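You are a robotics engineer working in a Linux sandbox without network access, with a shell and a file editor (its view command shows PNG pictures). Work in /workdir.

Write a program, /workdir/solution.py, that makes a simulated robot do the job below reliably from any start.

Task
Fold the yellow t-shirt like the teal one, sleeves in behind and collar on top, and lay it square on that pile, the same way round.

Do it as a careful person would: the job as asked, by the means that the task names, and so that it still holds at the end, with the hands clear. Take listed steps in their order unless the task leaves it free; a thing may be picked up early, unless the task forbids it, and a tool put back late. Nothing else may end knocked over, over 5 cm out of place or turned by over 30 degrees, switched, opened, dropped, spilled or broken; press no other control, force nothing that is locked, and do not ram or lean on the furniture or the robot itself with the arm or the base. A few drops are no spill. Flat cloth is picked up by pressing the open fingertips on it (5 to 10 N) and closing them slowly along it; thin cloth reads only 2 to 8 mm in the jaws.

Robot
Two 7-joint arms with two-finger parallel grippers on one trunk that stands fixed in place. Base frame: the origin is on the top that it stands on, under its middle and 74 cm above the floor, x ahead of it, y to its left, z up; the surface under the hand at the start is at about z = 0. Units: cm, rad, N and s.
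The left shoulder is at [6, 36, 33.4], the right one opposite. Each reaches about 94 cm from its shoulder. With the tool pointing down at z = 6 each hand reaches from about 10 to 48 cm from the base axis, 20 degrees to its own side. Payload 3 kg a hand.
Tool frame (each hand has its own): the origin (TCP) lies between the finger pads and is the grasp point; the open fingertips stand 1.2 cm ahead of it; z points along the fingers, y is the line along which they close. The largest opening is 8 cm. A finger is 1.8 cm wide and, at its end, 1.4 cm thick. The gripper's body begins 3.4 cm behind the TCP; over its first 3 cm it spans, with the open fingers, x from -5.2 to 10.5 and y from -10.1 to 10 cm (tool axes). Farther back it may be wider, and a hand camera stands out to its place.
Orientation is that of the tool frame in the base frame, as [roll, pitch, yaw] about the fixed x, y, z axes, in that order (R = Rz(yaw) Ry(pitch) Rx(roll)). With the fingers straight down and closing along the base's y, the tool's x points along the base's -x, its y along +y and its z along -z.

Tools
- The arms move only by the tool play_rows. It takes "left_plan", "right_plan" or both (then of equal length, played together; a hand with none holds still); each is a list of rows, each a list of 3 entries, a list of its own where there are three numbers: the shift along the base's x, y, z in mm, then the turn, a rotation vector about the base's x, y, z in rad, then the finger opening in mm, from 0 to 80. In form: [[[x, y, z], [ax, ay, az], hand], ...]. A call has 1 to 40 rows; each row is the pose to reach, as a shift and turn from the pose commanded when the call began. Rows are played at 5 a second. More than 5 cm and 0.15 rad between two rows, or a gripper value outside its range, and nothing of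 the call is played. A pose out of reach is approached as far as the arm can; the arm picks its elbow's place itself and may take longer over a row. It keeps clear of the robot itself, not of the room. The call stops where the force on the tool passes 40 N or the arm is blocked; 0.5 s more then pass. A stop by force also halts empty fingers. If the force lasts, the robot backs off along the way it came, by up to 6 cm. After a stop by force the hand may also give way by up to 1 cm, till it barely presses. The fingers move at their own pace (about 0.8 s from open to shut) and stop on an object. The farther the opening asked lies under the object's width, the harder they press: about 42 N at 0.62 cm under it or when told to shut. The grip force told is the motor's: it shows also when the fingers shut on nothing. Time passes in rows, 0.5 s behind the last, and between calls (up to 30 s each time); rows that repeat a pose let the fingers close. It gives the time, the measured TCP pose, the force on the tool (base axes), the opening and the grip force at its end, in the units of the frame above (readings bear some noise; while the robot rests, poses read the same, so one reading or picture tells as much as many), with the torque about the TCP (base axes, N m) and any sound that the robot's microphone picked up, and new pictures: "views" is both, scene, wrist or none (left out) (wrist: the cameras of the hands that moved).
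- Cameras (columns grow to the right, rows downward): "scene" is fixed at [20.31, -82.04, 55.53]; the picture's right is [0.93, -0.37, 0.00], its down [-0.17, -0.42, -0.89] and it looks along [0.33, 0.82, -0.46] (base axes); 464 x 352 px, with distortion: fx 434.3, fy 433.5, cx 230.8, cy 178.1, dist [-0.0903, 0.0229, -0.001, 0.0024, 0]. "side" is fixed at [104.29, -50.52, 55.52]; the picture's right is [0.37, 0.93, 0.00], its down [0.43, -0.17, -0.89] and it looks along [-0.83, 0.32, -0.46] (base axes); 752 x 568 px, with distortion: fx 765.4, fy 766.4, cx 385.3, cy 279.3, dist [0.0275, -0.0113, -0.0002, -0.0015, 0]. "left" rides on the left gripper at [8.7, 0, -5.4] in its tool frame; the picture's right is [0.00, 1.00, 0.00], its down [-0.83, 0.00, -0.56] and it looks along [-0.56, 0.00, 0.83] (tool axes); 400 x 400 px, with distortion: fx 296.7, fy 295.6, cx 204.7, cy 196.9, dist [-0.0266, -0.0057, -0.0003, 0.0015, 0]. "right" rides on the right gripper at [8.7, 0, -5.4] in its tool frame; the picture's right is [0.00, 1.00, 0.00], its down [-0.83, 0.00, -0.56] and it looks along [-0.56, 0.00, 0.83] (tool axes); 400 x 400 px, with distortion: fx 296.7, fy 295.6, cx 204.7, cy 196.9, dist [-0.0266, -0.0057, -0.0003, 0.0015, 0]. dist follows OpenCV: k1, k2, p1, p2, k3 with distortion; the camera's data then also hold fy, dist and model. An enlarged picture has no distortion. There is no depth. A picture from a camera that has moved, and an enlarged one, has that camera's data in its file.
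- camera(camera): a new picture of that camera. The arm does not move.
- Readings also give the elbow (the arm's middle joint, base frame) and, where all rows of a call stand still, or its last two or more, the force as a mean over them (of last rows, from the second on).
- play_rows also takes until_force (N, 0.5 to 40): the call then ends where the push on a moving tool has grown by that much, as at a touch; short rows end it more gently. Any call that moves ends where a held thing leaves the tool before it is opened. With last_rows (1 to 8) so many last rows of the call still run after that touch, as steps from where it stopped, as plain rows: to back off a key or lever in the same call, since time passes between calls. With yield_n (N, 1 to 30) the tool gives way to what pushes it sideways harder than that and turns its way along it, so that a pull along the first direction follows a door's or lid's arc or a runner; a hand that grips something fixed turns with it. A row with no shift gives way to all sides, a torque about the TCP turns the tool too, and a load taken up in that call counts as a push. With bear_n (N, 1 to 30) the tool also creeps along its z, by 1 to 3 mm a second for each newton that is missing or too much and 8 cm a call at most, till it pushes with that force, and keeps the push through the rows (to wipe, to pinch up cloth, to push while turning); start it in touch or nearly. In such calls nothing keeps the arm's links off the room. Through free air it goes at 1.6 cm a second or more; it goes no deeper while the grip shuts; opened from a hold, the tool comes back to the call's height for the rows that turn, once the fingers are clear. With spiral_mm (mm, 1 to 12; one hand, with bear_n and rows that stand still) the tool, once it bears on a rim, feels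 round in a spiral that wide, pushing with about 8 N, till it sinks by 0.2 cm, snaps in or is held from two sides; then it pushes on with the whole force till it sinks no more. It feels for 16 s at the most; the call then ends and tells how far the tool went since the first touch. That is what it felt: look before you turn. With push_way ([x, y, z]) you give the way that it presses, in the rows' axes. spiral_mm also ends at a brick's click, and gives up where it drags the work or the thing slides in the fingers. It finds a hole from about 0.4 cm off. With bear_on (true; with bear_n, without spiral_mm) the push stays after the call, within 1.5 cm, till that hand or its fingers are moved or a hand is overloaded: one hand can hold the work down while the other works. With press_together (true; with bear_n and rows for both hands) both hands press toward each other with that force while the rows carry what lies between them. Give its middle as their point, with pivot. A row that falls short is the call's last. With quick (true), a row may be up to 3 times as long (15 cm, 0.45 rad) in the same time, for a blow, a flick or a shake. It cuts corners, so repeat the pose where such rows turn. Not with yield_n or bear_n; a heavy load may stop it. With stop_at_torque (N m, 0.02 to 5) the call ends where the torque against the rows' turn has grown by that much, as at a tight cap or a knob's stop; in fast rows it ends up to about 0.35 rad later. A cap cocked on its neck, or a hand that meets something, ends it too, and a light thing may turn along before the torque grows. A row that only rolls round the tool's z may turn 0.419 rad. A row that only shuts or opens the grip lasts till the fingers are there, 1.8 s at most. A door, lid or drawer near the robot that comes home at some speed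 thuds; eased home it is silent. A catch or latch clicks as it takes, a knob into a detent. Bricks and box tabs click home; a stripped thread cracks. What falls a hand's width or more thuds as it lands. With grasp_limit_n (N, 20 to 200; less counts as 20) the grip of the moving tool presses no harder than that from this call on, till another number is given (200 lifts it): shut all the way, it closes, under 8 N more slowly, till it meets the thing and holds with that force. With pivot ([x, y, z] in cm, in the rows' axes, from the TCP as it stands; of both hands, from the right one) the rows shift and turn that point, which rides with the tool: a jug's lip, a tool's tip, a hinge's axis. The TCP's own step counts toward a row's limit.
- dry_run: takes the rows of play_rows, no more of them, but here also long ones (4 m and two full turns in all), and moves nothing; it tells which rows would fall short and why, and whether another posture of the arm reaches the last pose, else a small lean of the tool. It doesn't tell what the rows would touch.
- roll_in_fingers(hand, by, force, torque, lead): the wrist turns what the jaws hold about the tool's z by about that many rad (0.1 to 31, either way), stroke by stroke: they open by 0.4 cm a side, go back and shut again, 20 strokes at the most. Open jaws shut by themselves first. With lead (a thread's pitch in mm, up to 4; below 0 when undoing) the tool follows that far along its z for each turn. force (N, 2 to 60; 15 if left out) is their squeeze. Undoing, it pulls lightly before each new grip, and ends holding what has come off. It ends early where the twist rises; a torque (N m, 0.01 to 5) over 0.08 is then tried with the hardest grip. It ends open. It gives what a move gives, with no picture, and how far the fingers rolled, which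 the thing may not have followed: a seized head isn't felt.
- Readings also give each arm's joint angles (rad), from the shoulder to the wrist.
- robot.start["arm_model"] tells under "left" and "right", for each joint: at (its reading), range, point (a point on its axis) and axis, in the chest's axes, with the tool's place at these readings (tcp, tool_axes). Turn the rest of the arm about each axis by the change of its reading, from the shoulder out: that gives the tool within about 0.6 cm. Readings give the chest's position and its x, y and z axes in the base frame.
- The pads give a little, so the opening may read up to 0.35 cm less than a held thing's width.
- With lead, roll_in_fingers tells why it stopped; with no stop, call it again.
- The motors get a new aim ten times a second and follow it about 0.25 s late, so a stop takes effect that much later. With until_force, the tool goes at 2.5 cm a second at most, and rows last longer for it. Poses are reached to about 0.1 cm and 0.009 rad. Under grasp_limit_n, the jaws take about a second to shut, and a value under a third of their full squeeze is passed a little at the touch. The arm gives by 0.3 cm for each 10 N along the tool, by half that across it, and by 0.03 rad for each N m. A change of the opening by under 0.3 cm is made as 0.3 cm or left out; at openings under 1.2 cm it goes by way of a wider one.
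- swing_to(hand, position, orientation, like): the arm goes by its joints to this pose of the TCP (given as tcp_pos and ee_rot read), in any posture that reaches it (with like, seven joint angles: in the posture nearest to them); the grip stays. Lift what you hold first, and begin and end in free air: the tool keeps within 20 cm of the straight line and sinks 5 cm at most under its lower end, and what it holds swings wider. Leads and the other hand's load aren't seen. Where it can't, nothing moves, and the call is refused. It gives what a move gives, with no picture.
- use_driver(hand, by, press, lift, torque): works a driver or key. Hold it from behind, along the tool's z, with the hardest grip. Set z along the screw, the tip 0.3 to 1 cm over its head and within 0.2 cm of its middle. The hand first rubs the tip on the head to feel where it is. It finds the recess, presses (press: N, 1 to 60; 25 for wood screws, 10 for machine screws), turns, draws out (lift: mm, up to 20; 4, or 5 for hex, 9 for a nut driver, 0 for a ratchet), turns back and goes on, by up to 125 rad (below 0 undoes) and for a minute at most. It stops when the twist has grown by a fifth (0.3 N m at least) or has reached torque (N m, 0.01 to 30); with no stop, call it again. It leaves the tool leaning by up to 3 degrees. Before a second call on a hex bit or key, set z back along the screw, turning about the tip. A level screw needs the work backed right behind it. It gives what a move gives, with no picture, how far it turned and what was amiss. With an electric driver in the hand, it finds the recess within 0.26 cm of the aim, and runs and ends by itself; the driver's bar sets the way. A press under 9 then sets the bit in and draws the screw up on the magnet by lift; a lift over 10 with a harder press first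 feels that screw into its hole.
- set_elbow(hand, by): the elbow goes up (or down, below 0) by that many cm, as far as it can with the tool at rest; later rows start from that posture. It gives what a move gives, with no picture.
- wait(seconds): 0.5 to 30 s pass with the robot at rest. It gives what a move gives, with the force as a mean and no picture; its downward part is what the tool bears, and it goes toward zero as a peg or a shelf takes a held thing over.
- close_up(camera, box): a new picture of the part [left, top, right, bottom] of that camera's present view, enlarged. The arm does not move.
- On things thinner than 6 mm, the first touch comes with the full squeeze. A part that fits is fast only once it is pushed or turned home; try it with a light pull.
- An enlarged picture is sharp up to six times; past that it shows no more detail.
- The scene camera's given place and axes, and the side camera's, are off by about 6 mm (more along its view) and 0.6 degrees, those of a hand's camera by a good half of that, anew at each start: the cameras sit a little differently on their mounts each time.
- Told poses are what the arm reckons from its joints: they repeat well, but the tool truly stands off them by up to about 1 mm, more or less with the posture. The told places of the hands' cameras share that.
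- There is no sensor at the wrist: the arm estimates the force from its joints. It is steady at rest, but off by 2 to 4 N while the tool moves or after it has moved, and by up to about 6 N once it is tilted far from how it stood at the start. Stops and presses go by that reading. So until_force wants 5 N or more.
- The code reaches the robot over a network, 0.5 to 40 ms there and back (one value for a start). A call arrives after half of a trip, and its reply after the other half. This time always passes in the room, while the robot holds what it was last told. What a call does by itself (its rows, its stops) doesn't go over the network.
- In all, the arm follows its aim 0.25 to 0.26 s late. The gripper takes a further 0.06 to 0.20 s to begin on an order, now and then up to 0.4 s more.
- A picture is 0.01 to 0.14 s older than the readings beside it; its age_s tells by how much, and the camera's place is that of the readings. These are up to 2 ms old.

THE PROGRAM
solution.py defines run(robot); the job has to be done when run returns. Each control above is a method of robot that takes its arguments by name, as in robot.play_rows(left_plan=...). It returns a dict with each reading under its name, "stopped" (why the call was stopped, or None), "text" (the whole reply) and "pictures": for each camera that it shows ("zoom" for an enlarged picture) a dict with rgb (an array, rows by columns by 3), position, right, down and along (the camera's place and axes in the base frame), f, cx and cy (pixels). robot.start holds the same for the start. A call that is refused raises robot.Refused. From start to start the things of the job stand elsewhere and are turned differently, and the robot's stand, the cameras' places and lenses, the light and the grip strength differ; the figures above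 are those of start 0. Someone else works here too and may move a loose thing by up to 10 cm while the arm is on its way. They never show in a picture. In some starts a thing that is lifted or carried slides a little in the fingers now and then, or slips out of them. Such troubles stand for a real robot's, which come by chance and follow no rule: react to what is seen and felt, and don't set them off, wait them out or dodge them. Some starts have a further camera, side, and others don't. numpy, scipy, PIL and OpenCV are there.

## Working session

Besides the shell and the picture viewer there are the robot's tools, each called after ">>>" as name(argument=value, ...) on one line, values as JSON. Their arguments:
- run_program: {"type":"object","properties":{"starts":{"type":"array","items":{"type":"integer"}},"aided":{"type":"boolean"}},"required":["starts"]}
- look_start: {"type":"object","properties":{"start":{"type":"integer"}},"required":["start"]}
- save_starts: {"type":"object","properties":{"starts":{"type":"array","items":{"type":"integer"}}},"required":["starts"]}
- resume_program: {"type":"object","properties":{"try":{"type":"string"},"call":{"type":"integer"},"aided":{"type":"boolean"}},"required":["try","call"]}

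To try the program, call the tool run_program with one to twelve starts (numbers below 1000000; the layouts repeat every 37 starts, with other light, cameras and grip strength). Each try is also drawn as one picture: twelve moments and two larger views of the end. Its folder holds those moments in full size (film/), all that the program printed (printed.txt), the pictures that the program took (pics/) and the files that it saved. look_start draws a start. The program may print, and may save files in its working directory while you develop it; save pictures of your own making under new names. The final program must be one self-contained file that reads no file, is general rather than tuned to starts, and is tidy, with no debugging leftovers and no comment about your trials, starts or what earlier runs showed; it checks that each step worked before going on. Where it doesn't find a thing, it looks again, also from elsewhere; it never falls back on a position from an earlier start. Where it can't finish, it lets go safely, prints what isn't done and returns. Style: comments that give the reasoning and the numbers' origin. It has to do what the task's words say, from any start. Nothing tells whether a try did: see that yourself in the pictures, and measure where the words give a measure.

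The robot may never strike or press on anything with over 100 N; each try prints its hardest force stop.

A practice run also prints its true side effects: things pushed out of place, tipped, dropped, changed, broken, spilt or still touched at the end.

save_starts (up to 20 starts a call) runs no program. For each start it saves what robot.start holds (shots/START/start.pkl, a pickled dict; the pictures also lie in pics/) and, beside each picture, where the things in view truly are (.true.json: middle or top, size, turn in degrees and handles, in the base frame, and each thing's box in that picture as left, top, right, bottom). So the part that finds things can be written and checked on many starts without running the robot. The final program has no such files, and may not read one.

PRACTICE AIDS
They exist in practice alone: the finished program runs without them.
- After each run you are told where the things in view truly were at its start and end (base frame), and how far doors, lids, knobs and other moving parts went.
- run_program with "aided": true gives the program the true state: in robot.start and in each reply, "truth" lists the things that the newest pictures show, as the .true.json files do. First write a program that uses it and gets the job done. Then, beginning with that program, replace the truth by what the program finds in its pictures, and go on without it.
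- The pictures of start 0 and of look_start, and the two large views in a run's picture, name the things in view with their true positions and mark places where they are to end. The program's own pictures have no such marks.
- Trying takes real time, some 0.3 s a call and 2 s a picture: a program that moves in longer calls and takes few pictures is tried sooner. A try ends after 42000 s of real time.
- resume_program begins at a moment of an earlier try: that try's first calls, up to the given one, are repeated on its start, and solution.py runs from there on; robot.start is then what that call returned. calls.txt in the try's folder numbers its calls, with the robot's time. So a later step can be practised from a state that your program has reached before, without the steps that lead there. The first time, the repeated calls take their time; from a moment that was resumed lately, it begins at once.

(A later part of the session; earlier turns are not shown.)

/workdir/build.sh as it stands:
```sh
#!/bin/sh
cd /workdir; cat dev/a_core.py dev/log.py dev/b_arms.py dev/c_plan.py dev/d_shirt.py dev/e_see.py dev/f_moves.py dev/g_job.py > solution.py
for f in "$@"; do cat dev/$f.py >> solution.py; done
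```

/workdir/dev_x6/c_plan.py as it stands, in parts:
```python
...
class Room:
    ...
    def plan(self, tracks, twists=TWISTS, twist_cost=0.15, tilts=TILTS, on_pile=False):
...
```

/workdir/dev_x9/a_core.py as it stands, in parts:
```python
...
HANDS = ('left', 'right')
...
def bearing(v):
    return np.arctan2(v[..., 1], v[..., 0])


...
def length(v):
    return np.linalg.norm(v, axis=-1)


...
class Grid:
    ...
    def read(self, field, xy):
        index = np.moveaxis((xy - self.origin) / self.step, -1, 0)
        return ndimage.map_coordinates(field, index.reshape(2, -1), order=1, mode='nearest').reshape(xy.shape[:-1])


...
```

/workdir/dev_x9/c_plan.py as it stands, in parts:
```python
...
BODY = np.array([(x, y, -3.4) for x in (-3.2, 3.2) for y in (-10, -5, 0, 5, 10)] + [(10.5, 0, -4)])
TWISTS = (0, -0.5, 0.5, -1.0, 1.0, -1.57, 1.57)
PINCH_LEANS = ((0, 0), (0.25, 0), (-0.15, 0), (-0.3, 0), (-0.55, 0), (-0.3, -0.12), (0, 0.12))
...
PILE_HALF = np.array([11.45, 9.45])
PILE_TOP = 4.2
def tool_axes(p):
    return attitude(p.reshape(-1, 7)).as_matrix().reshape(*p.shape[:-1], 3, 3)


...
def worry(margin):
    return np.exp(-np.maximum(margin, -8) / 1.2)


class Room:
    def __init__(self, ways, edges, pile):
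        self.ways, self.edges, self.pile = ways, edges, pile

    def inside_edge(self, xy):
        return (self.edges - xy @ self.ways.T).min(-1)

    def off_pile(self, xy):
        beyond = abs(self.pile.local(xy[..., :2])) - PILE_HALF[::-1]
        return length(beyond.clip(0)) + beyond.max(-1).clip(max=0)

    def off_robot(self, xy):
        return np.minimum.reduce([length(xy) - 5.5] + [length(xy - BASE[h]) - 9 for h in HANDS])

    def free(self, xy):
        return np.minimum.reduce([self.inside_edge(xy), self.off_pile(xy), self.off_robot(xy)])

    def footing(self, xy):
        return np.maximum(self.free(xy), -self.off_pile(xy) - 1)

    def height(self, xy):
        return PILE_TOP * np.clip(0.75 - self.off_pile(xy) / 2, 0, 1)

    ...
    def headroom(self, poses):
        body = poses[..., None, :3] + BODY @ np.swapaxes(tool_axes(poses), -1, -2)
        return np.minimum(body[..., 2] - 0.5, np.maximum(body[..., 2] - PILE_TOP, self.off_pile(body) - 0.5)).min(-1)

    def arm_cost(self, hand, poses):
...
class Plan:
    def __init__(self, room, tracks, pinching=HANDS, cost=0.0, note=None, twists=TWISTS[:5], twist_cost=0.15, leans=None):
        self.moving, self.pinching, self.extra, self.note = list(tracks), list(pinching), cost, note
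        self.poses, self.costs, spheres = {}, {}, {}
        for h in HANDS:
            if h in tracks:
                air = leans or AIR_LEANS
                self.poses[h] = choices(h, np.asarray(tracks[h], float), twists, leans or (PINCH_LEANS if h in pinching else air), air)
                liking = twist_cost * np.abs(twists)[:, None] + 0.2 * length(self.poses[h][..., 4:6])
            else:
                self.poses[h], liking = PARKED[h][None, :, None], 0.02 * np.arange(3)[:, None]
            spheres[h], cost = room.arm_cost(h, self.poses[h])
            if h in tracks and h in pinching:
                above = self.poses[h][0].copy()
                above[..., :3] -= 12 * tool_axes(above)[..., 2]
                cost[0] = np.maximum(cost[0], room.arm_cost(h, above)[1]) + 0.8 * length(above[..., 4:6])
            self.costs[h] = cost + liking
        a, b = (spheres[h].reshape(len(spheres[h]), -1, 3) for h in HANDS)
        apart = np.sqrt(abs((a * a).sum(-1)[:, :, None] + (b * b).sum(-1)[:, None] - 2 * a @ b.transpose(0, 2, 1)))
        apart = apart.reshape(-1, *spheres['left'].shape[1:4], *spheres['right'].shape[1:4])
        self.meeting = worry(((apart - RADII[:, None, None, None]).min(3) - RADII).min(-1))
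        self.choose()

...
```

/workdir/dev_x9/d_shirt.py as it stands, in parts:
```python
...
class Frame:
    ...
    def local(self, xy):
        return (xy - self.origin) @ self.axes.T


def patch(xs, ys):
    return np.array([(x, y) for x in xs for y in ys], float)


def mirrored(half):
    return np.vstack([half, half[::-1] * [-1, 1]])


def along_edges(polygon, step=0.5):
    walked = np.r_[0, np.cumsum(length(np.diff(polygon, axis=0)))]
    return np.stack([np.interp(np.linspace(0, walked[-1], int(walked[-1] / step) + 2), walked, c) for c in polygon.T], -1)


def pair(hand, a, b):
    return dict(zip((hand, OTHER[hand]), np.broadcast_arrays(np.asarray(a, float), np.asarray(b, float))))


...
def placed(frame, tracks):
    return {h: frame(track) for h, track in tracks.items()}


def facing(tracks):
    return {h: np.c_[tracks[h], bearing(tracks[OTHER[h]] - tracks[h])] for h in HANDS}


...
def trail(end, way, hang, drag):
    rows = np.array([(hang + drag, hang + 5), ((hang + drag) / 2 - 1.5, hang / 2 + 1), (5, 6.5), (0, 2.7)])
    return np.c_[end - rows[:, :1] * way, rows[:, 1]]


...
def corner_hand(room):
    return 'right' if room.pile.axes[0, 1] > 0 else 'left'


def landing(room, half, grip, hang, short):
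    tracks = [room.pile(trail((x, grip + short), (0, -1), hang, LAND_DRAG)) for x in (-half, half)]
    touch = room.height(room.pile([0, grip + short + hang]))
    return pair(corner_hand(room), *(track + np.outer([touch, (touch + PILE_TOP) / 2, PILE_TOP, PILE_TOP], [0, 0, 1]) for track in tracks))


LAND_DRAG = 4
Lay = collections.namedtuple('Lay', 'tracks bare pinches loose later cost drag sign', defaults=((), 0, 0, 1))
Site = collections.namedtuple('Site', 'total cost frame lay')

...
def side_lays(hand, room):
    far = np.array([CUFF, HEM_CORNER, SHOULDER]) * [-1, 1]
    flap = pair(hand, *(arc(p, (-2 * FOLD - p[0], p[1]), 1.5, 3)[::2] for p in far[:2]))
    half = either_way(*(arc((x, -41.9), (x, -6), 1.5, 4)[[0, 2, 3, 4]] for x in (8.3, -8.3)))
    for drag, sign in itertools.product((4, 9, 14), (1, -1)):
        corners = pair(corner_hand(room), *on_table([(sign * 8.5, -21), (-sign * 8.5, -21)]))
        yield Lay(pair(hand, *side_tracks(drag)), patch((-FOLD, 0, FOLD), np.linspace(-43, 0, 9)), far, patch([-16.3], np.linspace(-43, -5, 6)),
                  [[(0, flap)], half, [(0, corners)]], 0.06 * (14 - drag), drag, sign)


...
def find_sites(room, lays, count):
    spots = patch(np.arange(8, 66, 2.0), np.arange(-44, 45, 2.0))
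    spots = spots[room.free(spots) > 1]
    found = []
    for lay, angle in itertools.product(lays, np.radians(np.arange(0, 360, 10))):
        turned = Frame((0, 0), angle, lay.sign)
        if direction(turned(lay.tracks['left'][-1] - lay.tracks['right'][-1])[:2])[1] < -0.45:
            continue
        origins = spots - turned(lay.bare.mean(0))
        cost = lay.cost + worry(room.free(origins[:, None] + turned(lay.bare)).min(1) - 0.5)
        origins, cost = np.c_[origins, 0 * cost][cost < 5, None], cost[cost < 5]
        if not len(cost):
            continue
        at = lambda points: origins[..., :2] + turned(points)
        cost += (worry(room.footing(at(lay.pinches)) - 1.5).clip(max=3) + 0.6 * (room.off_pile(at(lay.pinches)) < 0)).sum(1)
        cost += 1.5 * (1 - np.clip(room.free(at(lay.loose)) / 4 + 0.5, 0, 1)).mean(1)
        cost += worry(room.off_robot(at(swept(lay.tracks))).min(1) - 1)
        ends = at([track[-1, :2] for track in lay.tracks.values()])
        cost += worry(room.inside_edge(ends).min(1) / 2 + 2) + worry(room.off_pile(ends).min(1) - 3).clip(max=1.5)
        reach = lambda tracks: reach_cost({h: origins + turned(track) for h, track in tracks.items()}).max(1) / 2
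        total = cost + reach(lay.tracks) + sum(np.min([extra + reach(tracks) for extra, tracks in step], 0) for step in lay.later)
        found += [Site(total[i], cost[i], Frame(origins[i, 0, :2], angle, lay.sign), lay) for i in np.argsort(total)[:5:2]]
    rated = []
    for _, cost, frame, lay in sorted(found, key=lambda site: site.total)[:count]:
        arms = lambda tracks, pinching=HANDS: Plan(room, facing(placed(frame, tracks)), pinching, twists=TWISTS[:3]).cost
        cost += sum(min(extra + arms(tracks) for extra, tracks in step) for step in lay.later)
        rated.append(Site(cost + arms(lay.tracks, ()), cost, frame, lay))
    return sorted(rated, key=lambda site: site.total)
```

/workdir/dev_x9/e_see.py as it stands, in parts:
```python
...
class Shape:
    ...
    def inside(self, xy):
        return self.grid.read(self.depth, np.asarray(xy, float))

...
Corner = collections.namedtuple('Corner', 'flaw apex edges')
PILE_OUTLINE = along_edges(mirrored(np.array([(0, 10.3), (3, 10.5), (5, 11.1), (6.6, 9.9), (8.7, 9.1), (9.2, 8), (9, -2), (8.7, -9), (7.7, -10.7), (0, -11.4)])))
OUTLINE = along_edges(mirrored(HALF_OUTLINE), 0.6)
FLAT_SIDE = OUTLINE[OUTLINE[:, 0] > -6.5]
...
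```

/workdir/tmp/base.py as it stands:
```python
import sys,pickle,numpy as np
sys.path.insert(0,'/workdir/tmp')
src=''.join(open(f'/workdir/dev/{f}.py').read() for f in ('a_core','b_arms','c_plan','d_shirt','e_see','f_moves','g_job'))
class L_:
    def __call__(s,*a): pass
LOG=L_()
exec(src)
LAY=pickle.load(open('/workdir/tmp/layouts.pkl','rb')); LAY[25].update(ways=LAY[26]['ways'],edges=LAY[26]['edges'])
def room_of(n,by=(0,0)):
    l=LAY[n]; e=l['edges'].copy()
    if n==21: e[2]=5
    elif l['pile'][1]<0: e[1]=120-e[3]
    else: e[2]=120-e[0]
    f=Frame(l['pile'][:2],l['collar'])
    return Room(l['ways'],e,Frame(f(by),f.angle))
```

View /workdir/tmp/a.png

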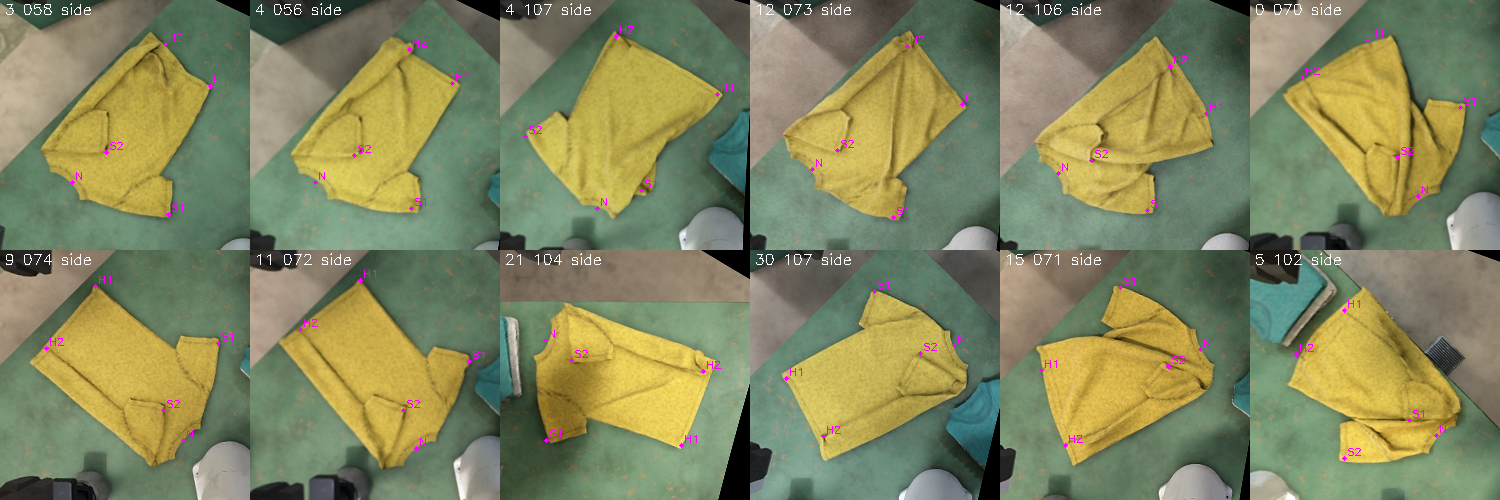

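```bash
cd /workdir && cp -r dev dev_x10 && python - <<'E'
import re
def sub(f,a,b,n=1):
    s=open(f).read(); assert s.count(a)>=1,(f,a); open(f,'w').write(s.replace(a,b) if n==0 else s.replace(a,b,n))
# ---- room
f='dev/c_plan.py'
sub(f,"TWISTS = (0,","FINGERTIPS = np.array([(0, y, 1.2) for y in (-3.3, 0, 3.3)])\nTWISTS = (0,")
sub(f,"""        self.ways, self.edges, self.pile = ways, edges, pile

""","""        self.ways, self.edges, self.pile = ways, edges, pile
        self.docked = self

    def with_pile(self, pile):
        return Room(self.ways, self.edges, pile)

""")
sub(f,"""        return np.maximum(self.free(xy), -self.off_pile(xy) - 1)
""","""        return np.minimum(abs(self.off_pile(xy)) - 0.5, np.minimum(self.inside_edge(xy) - 1, self.off_robot(xy)))
""")
sub(f,"""        body = poses[..., None, :3] + BODY @ np.swapaxes(tool_axes(poses), -1, -2)
        return np.minimum(body[..., 2] - 0.5, np.maximum(body[..., 2] - PILE_TOP, self.off_pile(body) - 0.5)).min(-1)
""","""        axes = np.swapaxes(tool_axes(poses), -1, -2)
        body, tips = (poses[..., None, :3] + points @ axes for points in (BODY, FINGERTIPS))
        return np.minimum.reduce([body[..., 2].min(-1) - 0.5, np.maximum(body[..., 2] - PILE_TOP, self.off_pile(body) - 0.5).min(-1),
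                                  np.maximum(tips[..., 2] - PILE_TOP + 1.5, self.off_pile(tips) - 0.8).min(-1)])
""")
sub(f,"""        self.moving, self.pinching, self.extra, self.note = list(tracks), list(pinching), cost, note
""","""        self.room, self.moving, self.pinching, self.extra, self.note = room, list(tracks), list(pinching), cost, note
""")
# ---- shirt
f='dev/d_shirt.py'
sub(f,"""def landing(room, half, grip, hang, short):
    tracks = [room.pile(trail((x, grip + short), (0, -1), hang, LAND_DRAG)) for x in (-half, half)]
    touch = room.height(room.pile([0, grip + short + hang]))
    return pair(corner_hand(room), *(track + np.outer([touch, (touch + PILE_TOP) / 2, PILE_TOP, PILE_TOP], [0, 0, 1]) for track in tracks))


LAND_DRAG = 4
Lay = collections.namedtuple('Lay', 'tracks bare pinches loose later cost drag sign', defaults=((), 0, 0, 1))
""","""def landing(room, xs=(-8.4, 8.4), y=-10, hang=21):
    return pair(corner_hand(room), *(room.pile(trail((x, y), (0, -1), hang, LAND_DRAG)) + [0, 0, PILE_TOP] for x in xs))


def draw_plans(room, goal):
    plans = []
    for hand, spot, lean in itertools.product(HANDS, patch((-2.5, 2.5), (-2.5, 2.5)), (0, -0.3, -0.55, 0.3)):
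        z = PILE_TOP + 1.2 * np.cos(lean) + 0.9 * abs(np.sin(lean))
        track = np.c_[np.linspace(room.pile(spot), goal(spot), 3), [z] * 3, [room.pile.angle] * 3]
        plans.append(Plan(room, {hand: track}, [hand], 0.3 * abs(lean), twists=np.arange(-3, 5) * np.pi / 4, twist_cost=0, leans=[(lean, 0)]))
    return plans


def push_plans(room, goal):
    by = room.pile.local(goal.origin)
    outward = -np.sign(by) * (abs(by) == abs(by).max())
    face = outward * (PILE_HALF[::-1] + 0.7)
    bare = room.with_pile(Frame((999, 0), 0))
    plans = []
    for hand, (twist, lean) in itertools.product(HANDS, ((0, -0.6), (0, -0.35), (np.pi, 0.3))):
        z = 0.4 + 1.2 * np.cos(lean) + 0.9 * abs(np.sin(lean))
        track = [(*frame(point), z, bearing(outward @ frame.axes)) for frame, point in ((room.pile, face + 3.5 * outward), (room.pile, face), (goal, face))]
        plans.append(Plan(bare, {hand: track}, [hand], 0.5 * lean + 0.3, twists=(twist,), twist_cost=0, leans=[(lean, 0)]))
    return plans


def way_of(pile, goal):
    return np.linspace(pile(PILE_OUTLINE[::6]), goal(PILE_OUTLINE[::6]), 20).reshape(-1, 2)


def way_is_clear(room, goal, shape=None):
    way = way_of(room.pile, goal)
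    return room.inside_edge(way).min() > -3 and room.off_robot(way).min() > 1 and (shape is None or shape.inside(way).max() < -1)


def find_docks(room, home):
    docks = []
    for by in [(x, 0) for x in range(-30, 16, 3)] + [(0, y) for y in range(6, 25, 3)]:
        there = room.with_pile(Frame(home(by), home.angle))
        if way_is_clear(room, there.pile):
            cost = Plan(there, facing(landing(there)), (), twist_cost=0.5).cost + 0.05 * length(there.pile.origin - room.pile.origin)
            docks.append((cost + (0.3 + min(plan.cost for plan in push_plans(there, home)) if any(by) else 0), there))
    LOG('docks', [(round(float(cost), 1), home.local(there.pile.origin).round().tolist()) for cost, there in sorted(docks, key=lambda dock: dock[0])[:4]])
    return [there for _, there in sorted(docks, key=lambda dock: dock[0])]


LAND_DRAG = 4
PILE_OUTLINE = along_edges(mirrored(np.array([(0, 10.3), (3, 10.5), (5, 11.1), (6.6, 9.9), (8.7, 9.1), (9.2, 8), (9, -2), (8.7, -9), (7.7, -10.7), (0, -11.4)])))
Lay = collections.namedtuple('Lay', 'tracks bare pinches loose later cost drag sign packet', defaults=((), 0, 0, 1, ()))
""")
sub(f,"""[[(0, flap)], half, [(0, corners)]], 0.06 * (14 - drag), drag, sign)""","""[[(0, flap)], half, [(0, corners)]], 0.06 * (14 - drag), drag, sign, patch(np.linspace(-10, 10, 5), np.linspace(-23, 0, 5)))""")
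sub(f,"""        ends = at([track[-1, :2]""","""        if len(lay.packet):
            cost += worry(room.docked.off_pile(at(lay.packet)).min(1) - 4)
        ends = at([track[-1, :2]""")
sub('dev/e_see.py',"PILE_OUTLINE = along_edges(mirrored(np.array([(0, 10.3), (3, 10.5), (5, 11.1), (6.6, 9.9), (8.7, 9.1), (9.2, 8), (9, -2), (8.7, -9), (7.7, -10.7), (0, -11.4)])))\n","")
E
cat > tmp/t68.py <<'E'
exec(open('/workdir/tmp/base.py').read())
import time
class L2:
    def __call__(s,*a): print('    ',*a)
LOG=L2()
def show(room,s):
    parts=[round(min(e+Plan(room,facing(placed(s.frame,t)),twists=TWISTS[:3]).cost for e,t in st),1) for st in s.lay.later]
    return f"{s.total:.1f} @{s.frame([0,-21.5]).round().tolist()} {np.degrees(s.frame.angle):.0f} s{s.frame.sign} d{s.lay.drag} own{s.total-s.cost:.1f} {[float(p) for p in parts]}"
for n in map(int,sys.argv[1:]):
    r0=room_of(n); home=r0.pile; cands=[0]
    t=time.time()
    if home.origin[1]>0:
      for way in (1,-1):
        for x in range(48*way,0,-3*way):
            g=Frame(home([x,0]),home.angle)
            if way_is_clear(r0,g) and min(p.cost for p in draw_plans(r0,g))<1: cands.append(x); break
    for x in cands:
        room=room_of(n,(x,0)); print(n,'park',x); room.docked=find_docks(room,home)[0]
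        best=[s for h in HANDS for s in find_sites(room,side_lays(h,room),12)[:2]]
        print('      draw',round(float(min(p.cost for p in draw_plans(room,room.docked.pile))),1),*[show(room,s) for s in sorted(best,key=lambda s:s.total)[:2]],sep=' | ',flush=True)
    print('   cpu',round(time.time()-t,1))
E
(OMP_NUM_THREADS=1 python tmp/t68.py 2 13 34 8 21 6 11 35 3 > tmp/o1 &  OMP_NUM_THREADS=1 python tmp/t68.py 1 16 23 5 10 0 15 30 12 > tmp/o2; wait); cat tmp/o1 tmp/o2
```

```text
2 park 0
     docks [(0.1, [0.0, 0.0]), (0.9, [-3.0, -0.0]), (0.9, [3.0, 0.0]), (1.0, [-6.0, -0.0])]
      draw | 0.0 | 7.4 @[22.0, 0.0] 280 s1 d14 own0.5 [0.8, 2.2, 0.3] | 7.7 @[22.0, 0.0] 280 s1 d9 own0.5 [0.8, 2.2, 0.3]
2 park 12
     docks [(0.7, [0.0, 0.0]), (0.7, [12.0, -0.0]), (0.9, [9.0, 0.0]), (1.0, [6.0, 0.0])]
      draw | 0.0 | 4.3 @[22.0, 0.0] 280 s1 d14 own0.5 [0.3, 1.2, 0.2] | 4.6 @[22.0, 0.0] 280 s1 d9 own0.5 [0.3, 1.2, 0.2]
2 park -39
     docks [(1.9, [-18.0, -0.0]), (2.0, [-15.0, 0.0]), (2.0, [0.0, 0.0]), (2.1, [-12.0, 0.0])]
      draw | 0.0 | 3.2 @[44.0, 20.0] 320 s-1 d4 own0.1 [0.4, 0.4, 0.1] | 3.2 @[44.0, 22.0] 320 s-1 d9 own0.2 [0.6, 0.4, 0.2]
   cpu 12.6
13 park 0
     docks [(0.1, [0.0, 0.0]), (0.9, [-3.0, 0.0]), (0.9, [3.0, -0.0]), (1.0, [-6.0, 0.0])]
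      draw | 0.0 | 5.8 @[22.0, 0.0] 280 s1 d14 own0.5 [0.7, 2.2, 0.3] | 6.1 @[22.0, 0.0] 280 s1 d9 own0.5 [0.7, 2.2, 0.3]
13 park 15
     docks [(0.7, [15.0, -0.0]), (0.8, [0.0, 0.0]), (0.9, [12.0, -0.0]), (1.0, [9.0, 0.0])]
      draw | 0.0 | 4.9 @[26.0, 2.0] 290 s1 d14 own0.3 [0.3, 1.1, 0.1] | 5.2 @[26.0, 2.0] 290 s1 d9 own0.3 [0.3, 1.1, 0.1]
13 park -42
     docks [(1.9, [-24.0, 0.0]), (1.9, [-21.0, -0.0]), (1.9, [-18.0, 0.0]), (2.1, [-15.0, 0.0])]
      draw | 0.0 | 1.2 @[34.0, 16.0] 60 s-1 d14 own0.1 [0.0, 0.3, 0.6] | 1.2 @[36.0, 14.0] 60 s-1 d14 own0.1 [0.0, 0.3, 0.4]
   cpu 13.8
34 park 0
     docks [(0.1, [0.0, 0.0]), (0.9, [-3.0, 0.0]), (0.9, [3.0, -0.0]), (1.0, [-6.0, 0.0])]
      draw | 0.0 | 15.9 @[24.0, 6.0] 130 s-1 d14 own0.7 [0.7, 1.0, 1.3] | 16.2 @[24.0, 6.0] 130 s-1 d9 own0.7 [0.7, 1.0, 1.3]
34 park 15
     docks [(0.8, [15.0, -0.0]), (0.8, [0.0, 0.0]), (0.9, [12.0, -0.0]), (1.1, [9.0, 0.0])]
      draw | 0.0 | 6.7 @[26.0, 14.0] 210 s1 d14 own0.6 [0.1, 1.2, 2.6] | 7.0 @[26.0, 14.0] 210 s1 d9 own0.6 [0.1, 1.2, 2.6]
34 park -45
     docks [(2.0, [-24.0, 0.0]), (2.0, [-21.0, -0.0]), (2.1, [-18.0, 0.0]), (2.2, [-27.0, 0.0])]
      draw | 0.0 | 1.6 @[36.0, 22.0] 60 s-1 d14 own0.1 [0.0, 0.3, 0.6] | 1.8 @[34.0, 20.0] 60 s-1 d14 own0.1 [0.0, 0.5, 0.7]
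   cpu 12.7
8 park 0
     docks [(0.1, [0.0, 0.0]), (0.9, [-3.0, 0.0]), (0.9, [3.0, -0.0]), (1.0, [-6.0, 0.0])]
      draw | 0.0 | 5.9 @[20.0, 4.0] 120 s-1 d9 own1.7 [0.3, 1.2, 1.0] | 8.3 @[22.0, 4.0] 120 s-1 d14 own1.2 [0.3, 0.8, 2.1]
8 park 15
     docks [(0.8, [15.0, 0.0]), (0.8, [0.0, 0.0]), (0.9, [12.0, -0.0]), (1.0, [9.0, -0.0])]
      draw | 0.0 | 5.8 @[26.0, 2.0] 70 s-1 d14 own0.5 [0.2, 0.7, 0.1] | 5.9 @[22.0, 2.0] 70 s-1 d14 own0.9 [0.3, 2.2, 0.4]
8 park -45
     docks [(1.9, [-24.0, 0.0]), (1.9, [-27.0, -0.0]), (1.9, [-21.0, 0.0]), (2.1, [-18.0, -0.0])]
      draw | 0.0 | 1.0 @[36.0, 20.0] 60 s-1 d14 own0.0 [0.0, 0.2, 0.6] | 1.1 @[36.0, 20.0] 50 s-1 d14 own0.0 [0.0, 0.3, 0.6]
   cpu 13.9
21 park 0
     docks [(0.0, [0.0, 0.0]), (0.9, [-3.0, -0.0]), (0.9, [3.0, 0.0]), (1.0, [-6.0, 0.0])]
      draw | 0.0 | 1.1 @[34.0, -18.0] 300 s1 d14 own0.1 [0.1, 0.2, 0.6] | 1.2 @[36.0, -18.0] 310 s1 d14 own0.0 [0.1, 0.3, 0.6]
21 park 9
     docks [(0.5, [0.0, 0.0]), (0.8, [9.0, -0.0]), (0.9, [6.0, -0.0]), (1.0, [3.0, 0.0])]
      draw | 0.0 | 0.8 @[34.0, -8.0] 290 s1 d14 own0.1 [0.0, 0.2, 0.3] | 0.9 @[32.0, -6.0] 290 s1 d14 own0.2 [0.1, 0.3, 0.2]
21 park -48
     docks [(1.8, [-27.0, -0.0]), (1.9, [-30.0, 0.0]), (1.9, [-24.0, -0.0]), (2.1, [-21.0, 0.0])]
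      draw | 0.0 | 2.0 @[34.0, 20.0] 70 s-1 d14 own0.1 [0.1, 0.3, 0.8] | 2.1 @[34.0, 20.0] 60 s-1 d14 own0.1 [0.1, 0.4, 0.7]
   cpu 19.7
6 park 0
     docks [(0.1, [0.0, 0.0]), (0.9, [-3.0, -0.0]), (0.9, [3.0, 0.0]), (1.1, [-6.0, -0.0])]
      draw | 0.0 | 3.7 @[28.0, 16.0] 220 s1 d14 own0.2 [0.1, 0.9, 1.2] | 4.8 @[28.0, 14.0] 210 s1 d14 own0.3 [0.0, 0.6, 2.6]
6 park 12
     docks [(0.7, [0.0, 0.0]), (1.1, [6.0, 0.0]), (1.2, [9.0, 0.0]), (1.2, [3.0, 0.0])]
      draw | 0.0 | 4.9 @[32.0, 18.0] 260 s1 d14 own0.4 [0.1, 0.6, 0.5] | 5.0 @[34.0, 16.0] 250 s1 d14 own0.1 [0.1, 0.7, 0.5]
6 park -48
     docks [(1.6, [-30.0, -0.0]), (1.8, [-27.0, 0.0]), (1.9, [-24.0, 0.0]), (2.1, [-21.0, -0.0])]
      draw | 0.0 | 7.0 @[46.0, 34.0] 0 s-1 d14 own0.4 [0.2, 4.6, 0.0] | 7.3 @[46.0, 34.0] 0 s-1 d9 own0.4 [0.2, 4.6, 0.0]
   cpu 14.3
11 park 0
     docks [(1.7, [0.0, 15.0]), (1.7, [0.0, 18.0]), (1.8, [0.0, 21.0]), (2.0, [0.0, 24.0])]
      draw | 0.3 | 1.1 @[30.0, -10.0] 150 s-1 d14 own0.1 [0.0, 0.2, 0.6] | 1.2 @[42.0, -4.0] 140 s1 d4 own0.1 [0.0, 0.0, 0.0]
   cpu 4.6
35 park 0
     docks [(2.0, [-0.0, 21.0]), (2.0, [-0.0, 24.0]), (2.5, [0.0, 18.0]), (2.6, [0.0, 15.0])]
      draw | 0.4 | 2.0 @[28.0, -14.0] 150 s-1 d14 own0.3 [0.0, 0.5, 0.8] | 2.2 @[26.0, -14.0] 150 s-1 d14 own0.4 [0.0, 0.6, 0.9]
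   cpu 4.3
3 park 0
     docks [(1.3, [0.0, 9.0]), (1.4, [0.0, 6.0]), (1.4, [0.0, 12.0]), (1.5, [0.0, 15.0])]
      draw | 0.0 | 1.2 @[32.0, -14.0] 150 s-1 d14 own0.2 [0.0, 0.4, 0.6] | 1.2 @[30.0, -12.0] 150 s-1 d14 own0.1 [0.0, 0.4, 0.6]
   cpu 6.1
1 park 0
     docks [(0.1, [0.0, 0.0]), (0.9, [-3.0, 0.0]), (0.9, [3.0, -0.0]), (1.0, [-6.0, -0.0])]
      draw | 0.0 | 3.6 @[24.0, 6.0] 130 s-1 d14 own0.7 [0.3, 0.9, 1.2] | 3.8 @[26.0, 6.0] 130 s-1 d9 own0.4 [0.3, 0.5, 0.8]
1 park 12
     docks [(0.7, [0.0, 0.0]), (0.8, [12.0, 0.0]), (0.9, [9.0, 0.0]), (1.0, [6.0, 0.0])]
      draw | 0.0 | 3.2 @[26.0, 6.0] 130 s-1 d9 own0.4 [0.1, 0.5, 0.7] | 3.4 @[22.0, 4.0] 120 s-1 d14 own1.2 [0.1, 0.8, 0.6]
1 park -48
     docks [(1.7, [-30.0, 0.0]), (1.8, [-27.0, 0.0]), (1.9, [-24.0, -0.0]), (2.1, [-21.0, -0.0])]
      draw | 0.0 | 1.0 @[36.0, 18.0] 60 s-1 d14 own0.1 [0.0, 0.2, 0.6] | 1.0 @[34.0, 18.0] 60 s-1 d14 own0.1 [0.0, 0.2, 0.6]
   cpu 14.1
16 park 0
     docks [(0.1, [0.0, 0.0]), (0.9, [-3.0, 0.0]), (0.9, [3.0, 0.0]), (1.0, [-6.0, -0.0])]
      draw | 0.0 | 4.5 @[22.0, 0.0] 280 s1 d14 own0.5 [0.7, 1.4, 0.2] | 4.6 @[22.0, 4.0] 120 s-1 d14 own1.2 [0.2, 0.8, 0.8]
16 park 15
     docks [(0.8, [15.0, -0.0]), (0.8, [0.0, 0.0]), (0.9, [12.0, 0.0]), (1.1, [9.0, 0.0])]
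      draw | 0.0 | 3.7 @[26.0, 4.0] 70 s-1 d14 own0.7 [0.2, 1.0, 0.4] | 4.0 @[26.0, 4.0] 70 s-1 d9 own0.7 [0.2, 1.0, 0.4]
16 park -48
     docks [(1.9, [-24.0, -0.0]), (2.0, [-27.0, -0.0]), (2.1, [-21.0, -0.0]), (2.2, [-30.0, -0.0])]
      draw | 0.0 | 1.0 @[36.0, 20.0] 60 s-1 d14 own0.1 [0.0, 0.2, 0.6] | 1.2 @[36.0, 22.0] 60 s-1 d14 own0.0 [0.0, 0.3, 0.6]
   cpu 12.9
23 park 0
     docks [(0.1, [0.0, 0.0]), (0.9, [-3.0, 0.0]), (0.9, [3.0, -0.0]), (1.0, [-6.0, -0.0])]
      draw | 0.0 | 3.8 @[24.0, 6.0] 130 s-1 d14 own0.7 [0.3, 0.9, 1.2] | 4.3 @[22.0, 4.0] 120 s-1 d14 own1.2 [0.2, 0.8, 0.7]
23 park 12
     docks [(0.7, [0.0, 0.0]), (0.8, [12.0, -0.0]), (0.9, [9.0, 0.0]), (1.0, [6.0, 0.0])]
      draw | 0.0 | 3.0 @[24.0, 6.0] 130 s-1 d14 own0.7 [0.2, 0.9, 0.8] | 3.5 @[22.0, 4.0] 110 s-1 d14 own0.9 [0.1, 0.6, 0.5]
23 park -48
     docks [(1.8, [-30.0, -0.0]), (1.8, [-27.0, -0.0]), (1.9, [-24.0, 0.0]), (2.1, [-21.0, -0.0])]
      draw | 0.0 | 1.0 @[36.0, 16.0] 60 s-1 d14 own0.1 [0.0, 0.3, 0.5] | 1.0 @[36.0, 18.0] 60 s-1 d14 own0.1 [0.0, 0.3, 0.6]
   cpu 13.0
5 park 0
     docks [(0.1, [0.0, 0.0]), (0.9, [-3.0, -0.0]), (0.9, [3.0, 0.0]), (1.1, [-6.0, 0.0])]
      draw | 0.0 | 4.7 @[28.0, 14.0] 210 s1 d14 own0.4 [0.0, 0.6, 2.6] | 4.9 @[28.0, 14.0] 210 s1 d9 own0.3 [0.0, 0.6, 2.6]
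5 park 12
     docks [(0.7, [0.0, 0.0]), (1.0, [9.0, -0.0]), (1.1, [6.0, -0.0]), (1.2, [3.0, 0.0])]
      draw | 0.0 | 5.3 @[32.0, 16.0] 260 s1 d14 own0.6 [0.1, 0.6, 0.5] | 5.3 @[34.0, 14.0] 250 s1 d14 own0.1 [0.1, 0.6, 0.5]
5 park -48
     docks [(1.6, [-30.0, 0.0]), (1.8, [-27.0, -0.0]), (1.9, [-24.0, -0.0]), (2.1, [-21.0, 0.0])]
      draw | 0.0 | 3.5 @[34.0, 28.0] 80 s-1 d14 own0.4 [0.1, 0.9, 1.1] | 3.8 @[34.0, 28.0] 80 s-1 d9 own0.4 [0.1, 0.9, 1.1]
   cpu 14.5
10 park 0
     docks [(0.1, [0.0, 0.0]), (0.9, [-3.0, 0.0]), (0.9, [3.0, -0.0]), (1.0, [-6.0, -0.0])]
      draw | 0.0 | 9.2 @[24.0, -2.0] 240 s1 d14 own0.6 [0.1, 0.7, 0.5] | 9.4 @[22.0, 2.0] 70 s-1 d14 own0.9 [0.3, 2.9, 0.4]
10 park 18
     docks [(1.0, [15.0, -0.0]), (1.0, [0.0, 0.0]), (1.1, [12.0, 0.0]), (1.2, [9.0, -0.0])]
      draw | 0.0 | 2.4 @[38.0, 8.0] 40 s1 d4 own0.5 [0.5, 0.1, 0.0] | 3.1 @[38.0, 6.0] 40 s1 d4 own0.4 [0.4, 0.2, 0.0]
10 park -39
     docks [(1.2, [-30.0, 0.0]), (1.3, [-27.0, -0.0]), (1.5, [-24.0, -0.0]), (1.6, [-21.0, 0.0])]
      draw | 0.0 | 3.2 @[34.0, 28.0] 80 s-1 d14 own0.3 [0.2, 0.5, 1.1] | 3.4 @[34.0, 28.0] 80 s-1 d9 own0.3 [0.2, 0.5, 1.1]
   cpu 13.2
0 park 0
     docks [(1.6, [0.0, 15.0]), (1.7, [0.0, 18.0]), (1.8, [0.0, 12.0]), (1.8, [0.0, 21.0])]
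      draw | 0.3 | 0.9 @[32.0, -12.0] 150 s-1 d14 own0.1 [0.0, 0.2, 0.5] | 1.1 @[32.0, -14.0] 140 s-1 d14 own0.1 [0.0, 0.2, 0.6]
   cpu 4.8
15 park 0
     docks [(1.7, [-0.0, 15.0]), (1.7, [0.0, 18.0]), (1.9, [0.0, 21.0]), (2.0, [0.0, 24.0])]
      draw | 0.0 | 1.6 @[40.0, -10.0] 130 s1 d4 own0.2 [0.1, 0.1, 0.0] | 2.1 @[28.0, -16.0] 150 s-1 d14 own0.6 [0.0, 0.4, 0.9]
   cpu 4.7
30 park 0
     docks [(1.8, [0.0, 18.0]), (1.9, [0.0, 21.0]), (2.0, [0.0, 24.0]), (2.5, [0.0, 15.0])]
      draw | 0.3 | 2.1 @[30.0, -16.0] 150 s-1 d14 own0.4 [0.0, 0.4, 0.8] | 2.1 @[28.0, -16.0] 150 s-1 d14 own0.6 [0.0, 0.4, 0.9]
   cpu 5.1
12 park 0
     docks [(1.7, [0.0, 15.0]), (1.7, [0.0, 18.0]), (1.8, [0.0, 21.0]), (2.0, [0.0, 12.0])]
      draw | 0.1 | 1.9 @[34.0, -18.0] 150 s-1 d14 own0.2 [0.0, 0.4, 0.6] | 1.9 @[30.0, -16.0] 150 s-1 d14 own0.4 [0.0, 0.4, 0.8]
   cpu 5.6
```

```bash
cd /workdir && ls && wc -l dev/* && cat build.sh
```

```text
build.sh
dev
dev_x10
dev_x5
dev_x6
dev_x7
dev_x9
pics
runs
shots
solution.py
start0
tmp
   118 dev/a_core.py
    71 dev/air.py
   127 dev/b_arms.py
    46 dev/base0.py
   161 dev/c_plan.py
   218 dev/d_shirt.py
    26 dev/dry.py
   194 dev/e_see.py
   156 dev/f_moves.py
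   315 dev/g_job.py
    27 dev/log.py
    66 dev/x10.py
    62 dev/x2.py
    27 dev/x3.py
   209 dev/x4.py
   189 dev/x5.py
   334 dev/x6.py
    18 dev/x7.py
    40 dev/x7a.py
    43 dev/x8.py
    20 dev/x9.py
  2467 total
#!/bin/sh
cd /workdir; cat dev/a_core.py dev/log.py dev/b_arms.py dev/c_plan.py dev/d_shirt.py dev/e_see.py dev/f_moves.py dev/g_job.py > solution.py
for f in "$@"; do cat dev/$f.py >> solution.py; done
```

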